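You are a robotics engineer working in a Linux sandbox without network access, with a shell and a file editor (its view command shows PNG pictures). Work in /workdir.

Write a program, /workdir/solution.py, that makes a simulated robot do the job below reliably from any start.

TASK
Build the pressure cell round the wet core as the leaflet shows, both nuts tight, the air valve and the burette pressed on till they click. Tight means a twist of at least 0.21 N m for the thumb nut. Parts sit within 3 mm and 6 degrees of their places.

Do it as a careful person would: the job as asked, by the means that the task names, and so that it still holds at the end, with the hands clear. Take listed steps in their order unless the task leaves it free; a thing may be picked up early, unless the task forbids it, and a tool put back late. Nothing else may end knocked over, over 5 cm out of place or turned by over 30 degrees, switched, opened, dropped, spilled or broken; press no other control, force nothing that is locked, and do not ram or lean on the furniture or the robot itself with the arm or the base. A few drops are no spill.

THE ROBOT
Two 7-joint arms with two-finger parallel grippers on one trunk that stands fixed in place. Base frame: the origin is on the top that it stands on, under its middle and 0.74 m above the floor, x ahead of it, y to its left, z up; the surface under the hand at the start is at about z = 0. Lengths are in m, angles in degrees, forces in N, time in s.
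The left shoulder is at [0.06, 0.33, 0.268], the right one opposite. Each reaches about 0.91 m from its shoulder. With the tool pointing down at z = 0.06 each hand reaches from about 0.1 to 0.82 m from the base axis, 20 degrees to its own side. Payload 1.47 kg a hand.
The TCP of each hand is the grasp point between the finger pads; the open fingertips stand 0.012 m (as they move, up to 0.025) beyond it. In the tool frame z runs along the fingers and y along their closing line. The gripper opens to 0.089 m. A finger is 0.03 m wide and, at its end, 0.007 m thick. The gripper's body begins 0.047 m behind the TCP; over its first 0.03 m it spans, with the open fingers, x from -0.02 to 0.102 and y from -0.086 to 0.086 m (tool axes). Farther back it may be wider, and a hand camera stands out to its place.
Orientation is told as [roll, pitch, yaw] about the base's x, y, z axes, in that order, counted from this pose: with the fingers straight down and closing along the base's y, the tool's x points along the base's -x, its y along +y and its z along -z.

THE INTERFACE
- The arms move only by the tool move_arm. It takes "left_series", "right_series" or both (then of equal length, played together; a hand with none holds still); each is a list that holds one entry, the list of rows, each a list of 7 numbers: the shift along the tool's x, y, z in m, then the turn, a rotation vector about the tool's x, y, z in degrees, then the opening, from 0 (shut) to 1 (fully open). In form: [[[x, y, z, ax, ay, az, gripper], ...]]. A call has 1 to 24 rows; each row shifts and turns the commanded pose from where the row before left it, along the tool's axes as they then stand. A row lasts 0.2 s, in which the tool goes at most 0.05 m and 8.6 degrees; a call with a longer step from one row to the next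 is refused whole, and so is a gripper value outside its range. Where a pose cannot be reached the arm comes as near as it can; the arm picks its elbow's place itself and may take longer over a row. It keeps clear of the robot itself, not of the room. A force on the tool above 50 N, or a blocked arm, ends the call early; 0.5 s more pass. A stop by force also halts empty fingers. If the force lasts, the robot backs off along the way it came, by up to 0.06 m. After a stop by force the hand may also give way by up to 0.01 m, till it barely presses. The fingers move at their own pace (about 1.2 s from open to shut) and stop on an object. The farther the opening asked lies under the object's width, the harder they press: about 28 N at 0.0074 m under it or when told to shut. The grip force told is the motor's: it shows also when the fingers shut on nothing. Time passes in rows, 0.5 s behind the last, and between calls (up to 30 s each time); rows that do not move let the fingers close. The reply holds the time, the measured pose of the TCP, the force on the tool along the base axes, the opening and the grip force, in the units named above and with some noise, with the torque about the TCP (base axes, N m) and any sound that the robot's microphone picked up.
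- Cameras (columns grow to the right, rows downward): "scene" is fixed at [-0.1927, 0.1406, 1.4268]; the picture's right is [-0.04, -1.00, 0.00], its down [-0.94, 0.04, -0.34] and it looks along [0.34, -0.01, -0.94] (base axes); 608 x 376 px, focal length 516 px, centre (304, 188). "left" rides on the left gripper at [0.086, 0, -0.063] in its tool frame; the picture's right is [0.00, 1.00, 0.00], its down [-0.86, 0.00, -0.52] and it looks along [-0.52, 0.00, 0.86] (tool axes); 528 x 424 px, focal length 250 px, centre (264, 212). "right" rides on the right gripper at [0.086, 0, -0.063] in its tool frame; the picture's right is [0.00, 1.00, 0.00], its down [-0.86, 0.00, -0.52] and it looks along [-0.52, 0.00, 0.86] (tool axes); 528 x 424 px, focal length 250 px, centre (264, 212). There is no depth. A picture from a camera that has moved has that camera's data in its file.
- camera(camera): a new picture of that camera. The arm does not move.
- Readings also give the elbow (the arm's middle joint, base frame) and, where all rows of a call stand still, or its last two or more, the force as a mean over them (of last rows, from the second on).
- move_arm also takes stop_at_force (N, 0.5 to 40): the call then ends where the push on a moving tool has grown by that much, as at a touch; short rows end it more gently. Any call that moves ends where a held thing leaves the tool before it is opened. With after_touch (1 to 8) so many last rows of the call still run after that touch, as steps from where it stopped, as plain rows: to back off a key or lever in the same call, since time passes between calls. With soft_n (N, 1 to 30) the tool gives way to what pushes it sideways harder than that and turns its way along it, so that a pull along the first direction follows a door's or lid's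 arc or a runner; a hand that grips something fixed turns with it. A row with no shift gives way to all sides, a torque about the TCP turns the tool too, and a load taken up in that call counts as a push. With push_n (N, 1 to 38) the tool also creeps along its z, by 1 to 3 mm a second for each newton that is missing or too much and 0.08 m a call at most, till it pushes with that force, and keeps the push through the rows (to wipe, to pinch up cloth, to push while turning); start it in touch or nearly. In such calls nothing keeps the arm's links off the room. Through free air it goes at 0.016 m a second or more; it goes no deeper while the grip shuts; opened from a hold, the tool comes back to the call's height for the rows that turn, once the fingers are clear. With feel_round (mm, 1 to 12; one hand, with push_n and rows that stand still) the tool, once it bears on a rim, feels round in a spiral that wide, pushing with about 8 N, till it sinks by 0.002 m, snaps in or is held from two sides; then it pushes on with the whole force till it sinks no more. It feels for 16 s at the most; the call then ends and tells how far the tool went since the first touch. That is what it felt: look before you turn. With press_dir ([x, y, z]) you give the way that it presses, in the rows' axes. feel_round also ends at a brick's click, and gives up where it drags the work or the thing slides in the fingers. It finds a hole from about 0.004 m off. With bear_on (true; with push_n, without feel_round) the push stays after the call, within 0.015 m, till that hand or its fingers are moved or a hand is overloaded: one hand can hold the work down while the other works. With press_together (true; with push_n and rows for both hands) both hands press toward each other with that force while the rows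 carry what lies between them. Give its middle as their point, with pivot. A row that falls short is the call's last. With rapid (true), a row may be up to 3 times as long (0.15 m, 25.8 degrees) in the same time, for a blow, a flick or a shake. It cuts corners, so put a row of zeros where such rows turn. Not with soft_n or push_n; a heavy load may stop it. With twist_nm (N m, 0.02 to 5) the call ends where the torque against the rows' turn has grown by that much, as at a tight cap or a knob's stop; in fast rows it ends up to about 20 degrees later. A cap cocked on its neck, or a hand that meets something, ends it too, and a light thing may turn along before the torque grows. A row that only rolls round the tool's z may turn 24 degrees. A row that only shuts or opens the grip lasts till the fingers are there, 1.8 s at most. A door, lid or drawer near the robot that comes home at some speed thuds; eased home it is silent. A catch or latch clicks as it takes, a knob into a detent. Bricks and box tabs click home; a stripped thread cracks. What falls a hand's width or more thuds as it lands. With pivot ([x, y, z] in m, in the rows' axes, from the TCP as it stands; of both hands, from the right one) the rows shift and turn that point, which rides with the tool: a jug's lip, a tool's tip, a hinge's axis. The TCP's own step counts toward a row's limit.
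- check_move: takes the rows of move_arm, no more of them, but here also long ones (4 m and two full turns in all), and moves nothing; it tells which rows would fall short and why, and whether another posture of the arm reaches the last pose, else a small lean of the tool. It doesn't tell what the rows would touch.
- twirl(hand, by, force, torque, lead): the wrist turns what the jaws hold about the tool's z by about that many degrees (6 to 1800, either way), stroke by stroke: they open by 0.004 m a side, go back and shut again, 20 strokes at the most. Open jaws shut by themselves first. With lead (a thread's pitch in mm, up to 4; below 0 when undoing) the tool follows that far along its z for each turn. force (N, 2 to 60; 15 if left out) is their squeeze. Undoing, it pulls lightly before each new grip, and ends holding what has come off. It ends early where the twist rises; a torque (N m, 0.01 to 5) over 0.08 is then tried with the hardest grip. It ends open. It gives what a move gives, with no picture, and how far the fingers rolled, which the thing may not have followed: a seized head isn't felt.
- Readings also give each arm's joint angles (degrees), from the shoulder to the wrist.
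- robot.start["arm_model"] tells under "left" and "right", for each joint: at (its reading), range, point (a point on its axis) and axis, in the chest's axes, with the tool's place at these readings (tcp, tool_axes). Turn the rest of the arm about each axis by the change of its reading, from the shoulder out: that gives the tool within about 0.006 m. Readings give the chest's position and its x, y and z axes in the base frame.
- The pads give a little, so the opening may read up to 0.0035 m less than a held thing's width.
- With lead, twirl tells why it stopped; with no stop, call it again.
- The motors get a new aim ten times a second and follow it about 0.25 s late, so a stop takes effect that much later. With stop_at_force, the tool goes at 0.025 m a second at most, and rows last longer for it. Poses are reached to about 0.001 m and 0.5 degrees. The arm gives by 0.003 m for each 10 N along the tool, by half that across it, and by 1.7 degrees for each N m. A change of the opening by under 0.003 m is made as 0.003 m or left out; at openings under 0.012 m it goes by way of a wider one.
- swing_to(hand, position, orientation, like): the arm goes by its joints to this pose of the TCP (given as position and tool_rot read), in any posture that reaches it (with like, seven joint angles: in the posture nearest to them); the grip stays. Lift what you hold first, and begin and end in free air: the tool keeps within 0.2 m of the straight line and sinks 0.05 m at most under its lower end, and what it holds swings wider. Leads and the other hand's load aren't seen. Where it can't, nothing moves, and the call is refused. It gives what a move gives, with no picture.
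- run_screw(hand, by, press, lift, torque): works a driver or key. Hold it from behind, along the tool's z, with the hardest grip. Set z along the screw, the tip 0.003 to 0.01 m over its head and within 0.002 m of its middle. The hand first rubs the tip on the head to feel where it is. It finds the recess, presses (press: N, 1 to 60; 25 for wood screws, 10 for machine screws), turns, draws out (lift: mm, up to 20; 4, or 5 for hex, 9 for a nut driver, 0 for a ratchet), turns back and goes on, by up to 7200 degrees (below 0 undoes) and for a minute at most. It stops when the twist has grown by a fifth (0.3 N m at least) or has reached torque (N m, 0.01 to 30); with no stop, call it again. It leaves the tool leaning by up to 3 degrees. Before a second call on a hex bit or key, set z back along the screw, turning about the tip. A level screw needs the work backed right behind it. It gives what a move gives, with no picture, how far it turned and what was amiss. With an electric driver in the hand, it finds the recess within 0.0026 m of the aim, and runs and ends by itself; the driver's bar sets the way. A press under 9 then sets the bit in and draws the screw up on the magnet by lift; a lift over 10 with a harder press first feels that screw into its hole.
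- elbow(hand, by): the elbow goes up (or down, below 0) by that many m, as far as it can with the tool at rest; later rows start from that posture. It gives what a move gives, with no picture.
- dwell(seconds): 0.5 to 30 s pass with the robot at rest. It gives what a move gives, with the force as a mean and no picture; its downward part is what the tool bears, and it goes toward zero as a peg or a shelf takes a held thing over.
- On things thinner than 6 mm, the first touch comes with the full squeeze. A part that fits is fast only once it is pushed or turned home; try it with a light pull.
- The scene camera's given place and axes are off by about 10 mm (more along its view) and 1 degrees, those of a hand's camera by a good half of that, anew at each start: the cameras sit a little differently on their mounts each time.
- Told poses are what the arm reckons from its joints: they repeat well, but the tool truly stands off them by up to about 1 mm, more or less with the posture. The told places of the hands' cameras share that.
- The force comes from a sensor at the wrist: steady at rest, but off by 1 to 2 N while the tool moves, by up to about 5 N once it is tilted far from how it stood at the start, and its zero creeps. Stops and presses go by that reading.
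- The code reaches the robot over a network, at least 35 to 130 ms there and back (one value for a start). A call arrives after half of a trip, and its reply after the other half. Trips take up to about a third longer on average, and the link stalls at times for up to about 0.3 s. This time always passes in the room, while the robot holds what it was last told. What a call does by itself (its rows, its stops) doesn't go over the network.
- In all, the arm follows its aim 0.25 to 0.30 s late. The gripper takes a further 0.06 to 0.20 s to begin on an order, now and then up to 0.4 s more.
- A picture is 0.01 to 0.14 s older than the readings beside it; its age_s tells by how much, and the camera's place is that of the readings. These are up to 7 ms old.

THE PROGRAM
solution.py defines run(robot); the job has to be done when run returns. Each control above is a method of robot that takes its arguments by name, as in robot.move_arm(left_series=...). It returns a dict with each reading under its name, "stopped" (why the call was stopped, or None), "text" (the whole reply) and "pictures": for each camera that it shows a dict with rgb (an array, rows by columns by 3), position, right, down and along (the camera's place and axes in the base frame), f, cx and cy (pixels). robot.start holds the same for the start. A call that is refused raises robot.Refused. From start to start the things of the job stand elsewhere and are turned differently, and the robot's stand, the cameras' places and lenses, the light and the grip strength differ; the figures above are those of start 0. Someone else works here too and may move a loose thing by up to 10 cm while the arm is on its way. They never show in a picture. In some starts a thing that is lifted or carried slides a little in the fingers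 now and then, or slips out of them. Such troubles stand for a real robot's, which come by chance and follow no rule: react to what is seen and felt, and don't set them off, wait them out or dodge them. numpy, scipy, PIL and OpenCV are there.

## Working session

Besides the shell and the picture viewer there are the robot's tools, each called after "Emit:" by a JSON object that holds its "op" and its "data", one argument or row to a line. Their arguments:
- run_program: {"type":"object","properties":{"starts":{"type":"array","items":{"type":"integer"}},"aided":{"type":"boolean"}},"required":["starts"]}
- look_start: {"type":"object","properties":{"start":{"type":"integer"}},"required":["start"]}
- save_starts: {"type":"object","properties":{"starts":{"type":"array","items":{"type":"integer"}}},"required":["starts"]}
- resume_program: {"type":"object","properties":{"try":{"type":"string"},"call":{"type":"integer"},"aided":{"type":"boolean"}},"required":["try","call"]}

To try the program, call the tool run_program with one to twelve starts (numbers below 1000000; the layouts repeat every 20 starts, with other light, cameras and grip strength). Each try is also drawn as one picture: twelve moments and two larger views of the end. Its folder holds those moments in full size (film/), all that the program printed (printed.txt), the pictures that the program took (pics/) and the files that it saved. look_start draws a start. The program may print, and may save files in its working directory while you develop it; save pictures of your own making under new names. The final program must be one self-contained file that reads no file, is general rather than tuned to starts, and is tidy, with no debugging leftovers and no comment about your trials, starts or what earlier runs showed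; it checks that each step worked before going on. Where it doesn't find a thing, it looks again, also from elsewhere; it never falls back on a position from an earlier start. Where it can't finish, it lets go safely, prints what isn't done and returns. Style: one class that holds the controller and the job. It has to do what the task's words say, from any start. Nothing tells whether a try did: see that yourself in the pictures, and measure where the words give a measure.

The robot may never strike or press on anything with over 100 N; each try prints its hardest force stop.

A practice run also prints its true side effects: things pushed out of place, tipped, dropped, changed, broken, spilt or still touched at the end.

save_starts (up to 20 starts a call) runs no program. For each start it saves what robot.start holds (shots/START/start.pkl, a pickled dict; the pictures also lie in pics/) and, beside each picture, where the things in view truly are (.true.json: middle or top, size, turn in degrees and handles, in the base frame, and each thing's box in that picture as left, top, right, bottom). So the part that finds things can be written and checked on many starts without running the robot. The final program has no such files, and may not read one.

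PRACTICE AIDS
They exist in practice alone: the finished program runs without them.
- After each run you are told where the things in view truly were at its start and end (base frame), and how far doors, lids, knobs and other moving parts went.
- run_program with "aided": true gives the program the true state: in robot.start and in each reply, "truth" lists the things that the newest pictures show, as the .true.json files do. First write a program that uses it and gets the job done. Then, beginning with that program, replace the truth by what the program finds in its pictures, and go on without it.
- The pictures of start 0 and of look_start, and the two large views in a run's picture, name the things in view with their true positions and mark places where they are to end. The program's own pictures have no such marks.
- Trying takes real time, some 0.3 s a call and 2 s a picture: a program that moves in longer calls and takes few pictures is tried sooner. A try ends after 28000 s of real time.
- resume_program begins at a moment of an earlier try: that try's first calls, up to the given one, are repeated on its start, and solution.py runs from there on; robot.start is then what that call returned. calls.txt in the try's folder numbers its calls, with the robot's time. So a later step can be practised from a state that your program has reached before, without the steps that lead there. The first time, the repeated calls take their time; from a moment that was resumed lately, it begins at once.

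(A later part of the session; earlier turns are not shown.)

Emit:
{"op": "resume_program", "data": {
  "try": "032_start200",
  "call": 62,
  "aided": true
}}

```text
start 200: the program ran to its end; ended at 125 s after 10 calls; force stops 0; side effects: none; picture: runs/033_start200/film.png
truly, at the start (base frame, m): porous disc middle [0.224, 0.134, 0.006], turned 146.0 degrees; seal sleeve middle [0.362, 0.457, 0.008], turned -158.0 degrees; wet core middle [0.564, 0.235, 0.025], turned -22.0 degrees; seal collar middle [0.727, 0.204, 0.007], turned 145.0 degrees; cell head middle [0.469, 0.087, 0.018], turned 92.0 degrees; spacer middle [0.159, -0.078, 0.005], turned 176.0 degrees; spacer middle [0.109, 0.219, 0.005], turned -148.0 degrees; air valve middle [0.285, 0.247, 0.011], turned -129.0 degrees; burette middle [0.319, -0.134, 0.064], turned 134.0 degrees; thumb nut middle [0.202, 0.023, 0.008], turned -122.0 degrees; thumb nut middle [0.243, -0.042, 0.008], turned -68.0 degrees; leaflet middle [0.532, -0.123, 0.133], turned -130.0 degrees
truly, at the end (base frame, m): porous disc middle [0.414, 0.18, 0.036], turned 100.0 degrees; seal sleeve middle [0.362, 0.457, 0.008], turned -158.0 degrees; wet core middle [0.564, 0.235, 0.025], turned -22.0 degrees; seal collar middle [0.727, 0.204, 0.007], turned 145.0 degrees; cell head middle [0.469, 0.087, 0.018], turned 92.0 degrees; spacer middle [0.159, -0.078, 0.005], turned 176.0 degrees; air valve middle [0.285, 0.247, 0.011], turned -129.0 degrees; burette middle [0.319, -0.134, 0.064], turned 134.0 degrees; thumb nut middle [0.202, 0.023, 0.008], turned -122.0 degrees; thumb nut middle [0.243, -0.042, 0.008], turned -68.0 degrees; leaflet middle [0.532, -0.123, 0.133], turned -130.0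 degrees
start [0.4143 0.1796 0.0594] [ 0.2 -1.9 89.8] F [-0.2  0.5  0.3] M [-0.07 -0.03  0.01] [ 54.9  39.   -0.1  90.6   1.8  49.  143.8] [ 0.1891 -0.146   0.463 ] None
up [0.4143 0.1796 0.0744] [ 0.2 -1.9 89.8] F [ 0.   0.2 -0.2] M [-0.03  0.    0.  ] [ 55.   37.6  -0.2  90.3   1.8  50.7 143.9] [ 0.1871 -0.15    0.4679] None
up [0.4141 0.1796 0.0897] [ 0.2 -1.9 89.8] F [-0.4  0.2  0. ] M [-0.03 -0.06  0.  ] [ 55.   36.3  -0.3  89.8   1.8  52.5 143.9] [ 0.1841 -0.153   0.4729] None
up [0.4144 0.1797 0.1048] [ 0.2 -1.9 89.8] F [-0.1  0.1  0.1] M [-0.01 -0.02  0.  ] [ 55.   35.1  -0.3  89.    1.8  54.4 144. ] [ 0.181  -0.157   0.4771] None
up [0.4146 0.1795 0.1195] [ 0.2 -1.9 89.8] F [0.  0.3 0. ] M [-0.04 -0.01  0.  ] [ 55.1  34.   -0.4  88.2   1.8  56.3 144. ] [ 0.1789 -0.16    0.481 ] None
up [0.4142 0.1796 0.1344] [ 0.2 -1.9 89.8] F [ 0.   0.4 -0.1] M [-0.04 -0.01 -0.01] [ 55.1  33.   -0.4  87.4   1.8  58.2 144. ] [ 0.1769 -0.1629  0.485 ] None
up [0.4141 0.1795 0.1493] [ 0.2 -1.9 89.8] F [-0.2  0.2  0.2] M [-0.03 -0.05  0.  ] [ 55.1  32.   -0.4  86.3   1.7  60.2 144.1] [ 0.1748 -0.166   0.4888] None
up [0.4148 0.1799 0.1642] [ 0.2 -1.9 89.8] F [-0.2  0.2  0. ] M [-0.03 -0.04  0.  ] [ 55.1  31.4  -0.5  84.8   1.7  62.4 144.1] [ 0.1731 -0.168   0.491 ] None
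up [0.4145 0.1795 0.1791] [ 0.2 -1.9 89.8] F [ 0.   0.2 -0.1] M [-0.04  0.    0.  ] [ 55.1  30.6  -0.5  83.6   1.7  64.3 144.2] [ 0.1711 -0.1709  0.4941] None
```

```bash
cd /workdir; ls; ls src; cat src/mk.sh; cat src/c_move.py
```

```text
a.py
base0.npy
circ.py
dv.py
exp1.py
exp2.py
fitbase.py
lib0.py
lib1.py
lm.py
lm2.py
mont.py
pics
pr.sh
run.py
runs
sheet.py
shots
solution.py
src
start0
t1.py
v
a_head.py
an.py
b_geom.py
c_move.py
cal.pkl
d_init.py
dev.py
e_plan.py
ed.py
f_see.py
fake.py
g_find.py
h_job.py
mk.sh
o1.txt
o2.txt
old
ov.py
room40.pkl
room41.pkl
room42.pkl
room43.pkl
room44.pkl
room45.pkl
room46.pkl
room47.pkl
room48.pkl
room49.pkl
room51.pkl
room52.pkl
room53.pkl
room54.pkl
room55.pkl
room56.pkl
room57.pkl
room58.pkl
room59.pkl
t10.py
t11.py
t12.py
t13.py
t14.py
t15.py
t16.py
t17.py
t18.py
t19.py
t2.py
t20.py
t21.py
t22.py
t23.py
t24.py
t25.py
t26.py
t27.py
t28.py
t29.py
t3.py
t30.py
t31.py
t32.py
t33.py
t34.py
t35.py
t36.py
t37.py
t38.py
t39.py
t4.py
t40.py
t41.py
t42.py
t43.py
t44.py
t45.py
t5.py
t5lib.py
t6.py
t7.py
t8.py
t9.py
tones.pkl
tr.sh
x_collect.py
x_dev.py
x_exp.py
x_surv.py
z_run.py
cd /workdir/src; cat a_head.py d_init.py b_geom.py c_move.py e_plan.py f_see.py g_find.py h_job.py "$@" > ../solution.py; python -m py_compile ../solution.py; rm -rf ../__pycache__

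    # -------------------------------------------------------------- motion

    @staticmethod
    def other(hand):
        return HANDS[hand == "left"]

    def read(self, hand, name):
        return np.array(self.reply[f"{hand}_{name}"], float)

    def tool(self, hand):
        roll, pitch, yaw = self.read(hand, "tool_rot")
        return pose(*self.read(hand, "position"), yaw, pitch, roll) @ DOWN

    def joints(self, hand):
        return self.read(hand, "joint angles")

    def rows_to(self, hand, goal, step, start=None):
        arm = self.arms[hand]
        change = inverse(arm.aim if start is None else start) @ goal
        turn = Rotation.from_matrix(change[:3, :3]).as_rotvec()
        count = int(np.ceil(max(length(change[:3, 3]) / step, np.degrees(length(turn)) / 8, 1)))
        shifts = Rotation.from_rotvec(-np.outer(np.arange(count) / count, turn)).apply(change[:3, 3] / count)
        return [[*shift, *np.degrees(turn / count), arm.opening / FULL_OPENING] for shift in shifts]

    def play(self, hand, rows, **options):
        """Runs rows and returns why they were stopped, or None."""
        for at in range(0, len(rows), 24):
            series = [np.array(rows[at:at + 24], float).tolist()]
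            self.reply = self.robot.move_arm(**{hand + "_series": series}, **options)
            self.clicked |= any(word in str(self.reply.get("heard")) for word in ("snap", "click"))
            if self.reply["stopped"]:
                break
        return self.reply["stopped"]

    def move(self, hand, goal, step=0.04, force=None, rest=0):
        """Takes the tool straight to a pose; True if it got there, False if it was stopped."""
        arm = self.arms[hand]
        rows = self.rows_to(hand, goal, step) + [[0] * 6 + [arm.opening / FULL_OPENING]] * rest
        stopped = self.play(hand, rows, **({"stop_at_force": force} if force else {}))
        reached, way = self.tool(hand), goal[:3, 3] - arm.aim[:3, 3]
        if stopped and "row's line" in self.reply["text"] and length(way) > 1e-4:
            goal = pose(*way * ((reached - goal)[:3, 3] @ way) / (way @ way)) @ goal
        elif stopped:
            goal = reached
        astray = length((reached - goal)[:3, 3]) > 0.005 or abs(reached - goal).max() > 0.04
        arm.aim = reached if astray else goal
        return not (stopped or astray)

    def settle(self, hand, goal):
        """Takes the tool to a pose and works off what it falls short; returns how far its aim is off."""
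        offset = np.zeros(3)
        for _ in range(3):
            self.move(hand, pose(*offset) @ goal, rest=1)
            error = (goal - self.tool(hand))[:3, 3]
            if not 0.0002 < length(error[:2]) < 0.003:
                break
            offset += 0.8 * error
        return pose(*(self.arms[hand].aim - self.tool(hand))[:3, 3])

    def rise(self, hand, hold):
        self.move(hand, self.above(self.arms[hand].aim, hold))

    def grip(self, hand, opening):
        """Sets the fingers and returns the opening that they come to."""
        arm = self.arms[hand]
        arm.opening = float(np.clip(opening, 0, FULL_OPENING))
        if self.play(hand, [[0] * 6 + [arm.opening / FULL_OPENING]]):
            arm.aim = self.tool(hand)
        return self.width(hand)

    def width(self, hand):
        return float(self.read(hand, "gripper_width"))

    def swing(self, hand, joints, goal=None):
        goal = self.forward(hand, joints[None])[0][0] if goal is None else goal
        angles = Rotation.from_matrix((goal @ DOWN)[:3, :3]).as_euler("xyz", degrees=True)
        try:
            self.reply = self.robot.swing_to(hand=hand, position=goal[:3, 3].tolist(), orientation=angles.tolist(),
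                                             like=joints.tolist())
        except self.robot.Refused:
            return False
        arrived = not self.reply["stopped"] and length((self.tool(hand) - goal)[:3, 3]) < 0.005
        self.arms[hand].aim = goal if arrived else self.tool(hand)
        return arrived

    def vias(self, hand, ends):
        """Postures by which the arm might get from one posture to another."""
        tools = self.forward(hand, ends)[0]
        raised = self.postures(hand, [pose(z=z) @ tool for z in (0.08, 0.17) for tool in tools], np.tile(ends, (2, 1)))
        folded = [[bearing, shoulder, 0, elbow, 0, 180 - shoulder - elbow, roll]
                  for bearing in np.linspace(*ends[:, 0], 3) for roll in np.linspace(*ends[:, 6], 3)
                  for shoulder, elbow in ((-35, 120), (-10, 95), (5, 70))]
        scatter = np.random.default_rng(0).uniform([-15, -45, -40, -20, -70], [15, 10, 10, 20, 70], (120, 5))
        strewn = np.linspace(*ends, len(scatter))
        strewn[:, [0, 1, 3, 5, 6]] += scatter
        strewn[:, 5] -= scatter[:, 1] + scatter[:, 2]
        vias, (low, high) = np.vstack([raised, folded, strewn]), np.transpose(self.arms[hand].model["range"])
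        return vias[((vias > low + 4) & (vias < high - 4)).all(1)]

    def routes(self, hand, end):
        """Yields lists of postures that lead to the end through free air, the short ones first."""
        arm, start = self.arms[hand], self.joints(hand)
        load, known = arm.load and (arm.load.grasp, arm.load.shape), {}

        def gaps(joints):
            return self.clearance(hand, joints, self.width(hand), load, floor=self.floor)

        def free(i, j, margin):
            """Whether a swing keeps this margin, or nearly what the nearer of its ends has."""
            if (i, j) not in known:
                known[i, j] = gaps(np.linspace(nodes[i], nodes[j], int(abs(nodes[j] - nodes[i]).max() / 5) + 3))
            return known[i, j].min() > min(margin, known[i, j][[0, -1]].min() - 0.003)

        nodes = np.array([start, end])
        if free(0, 1, 0.025):
            yield [end]
        nodes = np.vstack([nodes, self.vias(hand, nodes)])
        nodes = nodes[(gaps(nodes) > 0.015) | (np.arange(len(nodes)) < 2)]
        for margin in (0.025, 0.008):
            costs = length(nodes[:, None] - nodes) + 60
            for _ in range(300):
                onward, path = dijkstra(costs, indices=1, return_predecessors=True)[1], [0]
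                if onward[0] < 0:
                    break
                while path[-1] != 1:
                    path.append(onward[path[-1]])
                legs = sorted(zip(path, path[1:]), key=lambda leg: leg not in known)
                blocked = next((leg for leg in legs if not free(*leg, margin)), None)
                if blocked is None:
                    yield list(nodes[path[1:]])
                i, j = blocked or legs[0]
                costs[i, j] = costs[j, i] = np.inf

    def swing_along(self, hand, joints, goal=None):
        """Swings the arm to a posture through free air; False where no way is found or the arm is stopped."""
        for route in islice(self.routes(hand, joints), 3):
            before, vias = self.joints(hand), []
            for start, end in zip([before] + route, route):
                vias += list(np.linspace(start, end, int(abs(end - start)[0] / 70) + 2)[1:])
            if all(self.swing(hand, via) for via in vias[:-1]) and self.swing(hand, joints, goal):
                return True
            if abs(self.joints(hand) - before).max() > 1:
                break
        return False

    def park(self, hand):
        """Draws an arm back over its own foot."""
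        arm = self.arms[hand]
        if not arm.parked:
            rests = np.array([[bearing, *REST[1:6], roll] for bearing in range(-45, 46, 15)
                              for roll in (self.joints(hand)[6], -130, 0, 130)])
            merits = np.minimum(self.clearance(hand, rests, arm.opening, planning=True), 0.08)
            merits -= 2e-4 * abs(rests[:, 0]) + 3e-5 * abs(rests[:, 6] - self.joints(hand)[6])
            arm.parked = any(self.swing_along(hand, rests[best]) for best in np.argsort(-merits)[:3])
        return arm.parked

    def travel(self, hand, joints, goal):
        """Parks the other arm and swings this one to a tool pose, in the given posture."""
        if not self.park(self.other(hand)) and not self.arms[hand].load and self.park(hand):
            self.park(self.other(hand))
        self.arms[hand].parked = False
        return self.swing_along(hand, joints, goal)

    def look_at(self, hand, target, distance, bearing, slant):
        """Takes a picture of a point from about this side; None where no such place is free."""
        goals = [pose(*target, bearing + turn, -lean) @ DOWN @ pose(z=-distance - back, yaw=90)
                 @ inverse(self.arms[hand].mount)
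                 for turn in (0, 20, -20, 45, -45, 80, -80, 130, -130, 180)
                 for back in (0, 0.06) for lean in (slant, 25, 40)]
        joints = self.postures(hand, goals)
        gaps = self.clearance(hand, joints, self.arms[hand].opening, planning=True, floor=self.floor)
        for best in np.flatnonzero(gaps > 0.03)[:12:4]:
            if self.travel(hand, joints[best], goals[best]):
                return self.look(hand)
        return None
```

```bash
cd /workdir; cat src/h_job.py
```

```text
    # ------------------------------------------------------------ handling

    def holds(self, hand, part):
        return abs(self.width(hand) - part.hold.width) < 0.003 + 0.05 * part.hold.width

    def in_reach(self, hand, goal):
        series = [np.array(self.rows_to(hand, goal, 0.02), float).tolist()]
        return "fall short" not in self.robot.check_move(**{hand + "_series": series})["text"]

    def close_in(self, hand, part, style):
        """Lowers the open fingers round a part, measuring it on the way; False where that comes to nothing."""
        planned, views = part.pose, []
        for lift in (0.06, 0, 0):
            views.append(self.look(hand))
            self.recheck(views[-1])
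            if part.pose is None:
                return False
            if self.measure(part, views[-2:], (7, 5, 3, 2)) < 0.25 or length((part.pose - planned)[:3, 3]) > 0.012:
                self.lose(part, planned)
                return False
            tool = self.grasp_pose(part, style)
            if lift and not self.in_reach(hand, tool):
                return False
            tool = pose(z=lift) @ tool
            self.move(hand, tool, 0.03 if lift else 0.005, force=8 * (lift == 0), rest=2 * (lift > 0))
            if length((self.tool(hand) - tool)[:3, 3]) > 0.002:
                return False
        return True

    def approach(self, hand, part, style, posture):
        """Brings the open fingers round a part; where that fails, the hand stays clear of it."""
        part.hold = style.hold
        above = self.above(self.grasp_pose(part, style), part.hold)
        if not self.travel(hand, posture, above):
            return False
        self.grip(hand, part.hold.wide)
        if self.close_in(hand, part, style):
            return True
        self.move(hand, pose(z=max(above[2, 3] - self.tool(hand)[2, 3], 0)) @ self.arms[hand].aim)
        return False

    def pick(self, hand, part, style, posture):
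        """Takes a part and lifts it; False where that comes to nothing."""
        if not self.approach(hand, part, style, posture):
            return False
        self.grip(hand, 0)
        if self.holds(hand, part):
            self.measure(part, [self.look(hand)], (7, 5, 3, 2, 2), gripped=True)
            part.grasp, self.arms[hand].load, self.views = inverse(self.tool(hand)) @ part.pose, part, []
        else:
            self.grip(hand, part.hold.wide)
            self.lose(part, part.pose, fallen=True)
        self.rise(hand, part.hold)
        return part.grasp is not None

    def look_at_load(self, hand):
        """Takes a picture and measures in it how the held part sits in the fingers."""
        part, view = self.arms[hand].load, self.look(hand)
        held = view.frame @ part.grasp
        pivot = view.frame @ pose(*(part.grasp @ pose(z=part.hold.pinch))[:3, 3])
        spin, others = 0.02 * (part.kind is HEAD), self.bodies()
        slid, share = self.fit(held, part.shape, [view], [0.002, 0.0005, 0, 0, 0, spin], (9, 6, 4, 3, 2), others, pivot)
        if length((slid - held)[:3, 3] @ view.frame[:3, :3:2]) > 0.0007 or share < 0.5:
            fits = [self.fit(pose(z=-drop) @ held, part.shape, [view], [0.002, 0.0004, 0.003, 0.003, 0.06, spin],
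                             (12, 9, 6, 4, 3, 2), others, pose(z=-drop) @ pivot) for drop in (0, 0.006, 0.012, 0.018)]
            slid = next(frame for frame, share in fits if share > max(best for _, best in fits) - 0.15)
        part.grasp = inverse(view.frame) @ slid
        view.fingers.append((slid, part.shape))
        return view

    def proud(self, hand, goal):
        """How far the held part stands over its goal."""
        return (self.tool(hand) @ self.arms[hand].load.grasp - goal)[2, 3]

    def push_down(self, hand, way, force):
        return self.move(hand, pose(z=-way) @ self.arms[hand].aim, 0.002, force)

    def tap_in(self, hand, goal, taps):
        """Taps on a seat, and round it, till the held part sinks in; True if it does."""
        part = self.arms[hand].load
        kind, tool = part.kind, goal @ inverse(part.grasp)
        near = 0.012 if kind is SPACER else 0.0074 if kind in CLICKING else min(0.0025, kind.lead / 2)
        for tap in taps:
            offset = self.settle(hand, pose(z=kind.lead + 0.003) @ tap @ tool)
            self.move(hand, pose(z=-0.004) @ offset @ tap @ tool, 0.0015, force=10 if kind in CLICKING else 4)
            proud = self.proud(hand, goal)
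            if kind not in CLICKING and min(near, 0.0045) < proud < kind.lead - 0.0035:
                self.push_down(hand, proud + 0.005, 12)
            if not self.holds(hand, part):
                break
            if self.clicked or self.proud(hand, goal) < near:
                return True
            self.move(hand, pose(z=kind.lead + 0.003 - self.proud(hand, goal)) @ self.arms[hand].aim, 0.005)
        return False

    def press_home(self, hand, goal):
        """Presses the held part on, harder and harder, till it clicks."""
        for force in (14, 20, 26, 32, 38):
            self.push_down(hand, 0.016, force)
            if self.clicked:
                self.push_down(hand, 0.012, force)
            if self.clicked or self.proud(hand, goal) < -0.004:
                break
        return self.clicked

    def insert(self, hand, part, goal):
        """Lowers the held part onto its seat; returns the seat as it was measured, or None."""
        kind, views, place = part.kind, [self.look_at_load(hand)], inverse(self.base) @ goal
        for count in (7, 18, len(TAPS)):
            self.move(hand, pose(z=kind.lead + 0.006) @ goal @ inverse(part.grasp), 0.03, rest=2)
            if not self.holds(hand, part):
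                break
            views, self.clicked = [views[0], self.look_at_load(hand)], False
            goal = self.fit(self.base, BASE, views, [0.002, 0.002, 0.001, 0.001, 0.001, 0.005], (6, 4, 3, 2, 2),
                            self.bodies(), pose(*goal[:3, 3]))[0] @ place
            if self.tap_in(hand, goal, TAPS[:count]) and (kind not in CLICKING or self.press_home(hand, goal)):
                return goal
            self.move(hand, pose(z=kind.lead + 0.006 - self.proud(hand, goal)) @ self.arms[hand].aim, 0.005)
        return None

    def release(self, hand, frame):
        """Lets the held part go where it is, and draws back."""
        arm = self.arms[hand]
        part, arm.load = arm.load, None
        part.pose, part.grasp, part.askew, part.fallen, self.views = frame, None, False, True, []
        self.grip(hand, part.hold.wide - 0.005)
        self.rise(hand, part.hold)

    def shows(self, part, frame, views):
        """Whether the pictures show a part at about this pose on the base, where it is then measured."""
        part.pose = frame
        score = self.match([(view, view.paints) for view in views], frame, part.shape, 0.002, mounted=True)[0]
        return score > 0.2 and self.measure(part, views, (5, 4, 3, 2), lean=0.2 * (part.kind is VALVE)) > 0.25

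    def inspect(self, hand, part, goal):
        """Checks in new pictures that a part is in its place on the base.

        One that is in doubt is looked at from two more sides, and so is the valve, which can click on at a slant.
        """
        views, bearing = [self.look(hand)], heading(goal[:3, 3] - self.arms[hand].shoulder)
        found = part.kind is not VALVE and self.shows(part, goal, views)
        if not found:
            more = [self.look_at(hand, goal[:3, 3], 0.22, bearing + turn, 40) for turn in (-45, 45)]
            found = self.shows(part, goal, [view for view in more if view] or views)
        if found:
            part.seated = length((part.pose - goal)[:3, 3]) < 0.003 and incline(part.pose) < 3.2
        else:
            self.lose(part, goal, fallen=True)

    def deliver(self, hand, part, seat):
        """Takes the held part to its seat or, failing that, to a clear spot or back."""
        for goals in chain(self.destinations(part, seat), [part.pose[None]]):
            for _, goal, posture in self.placings(hand, part, part.hold, part.grasp, goals)[:9:3]:
                if not self.holds(hand, part):
                    break
                if not self.travel(hand, posture, self.above(goal @ inverse(part.grasp), part.hold)):
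                    continue
                if not self.in_reach(hand, goal @ inverse(part.grasp)):
                    continue
                if goal[2, 3] < seat[2, 3] - 0.001 or length((goal - seat)[:2, 3]) > 0.01:
                    self.look_at_load(hand)
                    self.move(hand, pose(z=0.015) @ goal @ inverse(part.grasp), 0.03)
                    self.push_down(hand, 0.025, 4)
                    if self.holds(hand, part):
                        return self.release(hand, goal)
                    break
                goal = self.insert(hand, part, goal)
                if goal is not None:
                    self.release(hand, goal)
                    return self.inspect(hand, part, goal)
                self.rise(hand, part.hold)
                break
        if self.holds(hand, part):
            raise Unfinished(f"the {part.kind.name} could not be set down")
        place = self.tool(hand)
        self.release(hand, None)
        self.lose(part, place, fallen=True)

    # ----------------------------------------------------------------- job

    def install(self, kind, place):
        """Puts one part of a kind in its place on the base."""
        shunned, hand = set(), "left"
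        for _ in range(10):
            parts = [part for part in self.parts if part.kind is kind and not part.seated]
            self.find_parts(hand, parts)
            part = min(parts, key=lambda part: part.pose is None)
            if part.pose is None:
                raise Unfinished(f"the {kind.name} was not found")
            way, before = self.plan(part, self.base @ place, shunned), part.pose
            if way is None:
                self.lose(part, before, fallen=True)
                shunned.clear()
                continue
            hand, style, posture = way
            if self.pick(hand, part, style, posture):
                self.deliver(hand, part, self.base @ place)
            if part.pose is None or length((part.pose - before)[:3, 3]) > 0.015:
                shunned.clear()
            else:
                shunned |= {(hand, style._replace(yaw=(style.yaw + turn) % 360, tilt=style.tilt + lean))
                            for turn in (-30, -15, 0, 15, 30) for lean in (-5, 0, 5)}
            if part.seated:
                return
        raise Unfinished(f"the {kind.name} could not be brought into its place")

    def reach_nut(self, nut):
        """Brings a hand's open fingers round a nut on its stud; returns that hand and the posture over it."""
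        styles = [Style(NUT.hold, yaw) for yaw in YAWS]
        tools, options = [self.grasp_pose(nut, style) for style in styles], []
        for hand in HANDS:
            merits, postures = self.rate(hand, tools, nut, NUT.hold, NUT.hold.wide)
            bonus = np.maximum(merits, 0).mean() - 0.15 * self.arms[hand].parked
            ways = [(merit + bonus - abs(posture[6]) / 300, hand, style, posture)
                    for merit, style, posture in zip(merits, styles, postures) if merit > 0]
            options += sorted(ways, key=first, reverse=True)[:6:3]
        for _, hand, style, posture in sorted(options, key=first, reverse=True):
            if self.approach(hand, nut, style, posture):
                return hand, posture, self.grasp_pose(nut, style)
            if nut.pose is None:
                break
        raise Unfinished("a thumb nut could not be reached")

    def twirl(self, nut, degrees):
        """Turns a nut on by up to so many degrees; returns how far the fingers went and the twist that stopped them."""
        if nut.reach is None:
            hand, posture, tool = self.reach_nut(nut)
        else:
            hand, posture, tool = nut.reach
            if not (self.travel(hand, posture, self.above(tool, NUT.hold))
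                    and self.move(hand, pose(z=0.02) @ tool) and self.move(hand, tool, 0.005, force=8)):
                raise Unfinished("a thumb nut could not be reached")
        rolled, stopped = 0, ""
        while degrees - rolled > 20 and not stopped:
            self.reply = self.robot.twirl(hand=hand, by=min(degrees - rolled, 1800), force=20, torque=TWIST_ASKED,
                                          lead=THREAD_MM)
            rolled, stopped = rolled + abs(self.reply["fingers rolled"]), self.reply["stopped"] or ""
        sunk = pose(z=-rolled / 360 * THREAD_MM / 1000)
        nut.pose, nut.reach = sunk @ nut.pose, (hand, posture, sunk @ tool)
        self.arms[hand].aim = self.tool(hand)
        self.grip(hand, NUT.hold.wide)
        self.rise(hand, NUT.hold)
        told = re.search(r"([\d.]+) N m", stopped)
        return rolled, TWIST_ASKED if "rose to the torque" in stopped else float(told[1]) if told else 0.0

    def tighten(self):
        """Runs both nuts down evenly, so that the head stays level, till neither turns any more."""
        nuts = [part for part in self.parts if part.kind is NUT]
        for nut in nuts:
            self.twirl(nut, FREE_RUN)
        for _ in range(8):
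            results = [self.twirl(nut, 240) for nut in nuts]
            if all(rolled < 60 and twist > TWIST_ENOUGH for rolled, twist in results):
                break
        else:
            raise Unfinished("the thumb nuts did not come tight")
        if any(nut.pose[2, 3] > NUT.seats[0][1] - 0.003 for nut in nuts):
            raise Unfinished("a thumb nut has jammed high on its stud")

    def stand_back(self):
        """Sets down what is still held and draws both arms back."""
        for hand in sorted(HANDS, key=lambda hand: self.arms[hand].parked):
            part = self.arms[hand].load
            if part:
                self.push_down(hand, self.tool(hand)[2, 3], 4)
                self.release(hand, self.tool(hand) @ part.grasp)
            self.park(hand)

    def build(self):
        steps = [(f"fit the {kind.name}", self.install, kind, pose(x, 0, z)) for kind in KINDS for x, z in kind.seats]
        steps.insert(-len(CLICKING), ("tighten the thumb nuts", self.tighten))
        steps.insert(0, ("find the base", self.learn_room))
        try:
            while steps:
                _, action, *arguments = steps[0]
                action(*arguments)
                steps.pop(0)
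        except (Unfinished, self.robot.Refused) as trouble:
            print(f"Stopped: {trouble}. Not done: {', '.join(step[0] for step in steps)}.")
        self.stand_back()
```

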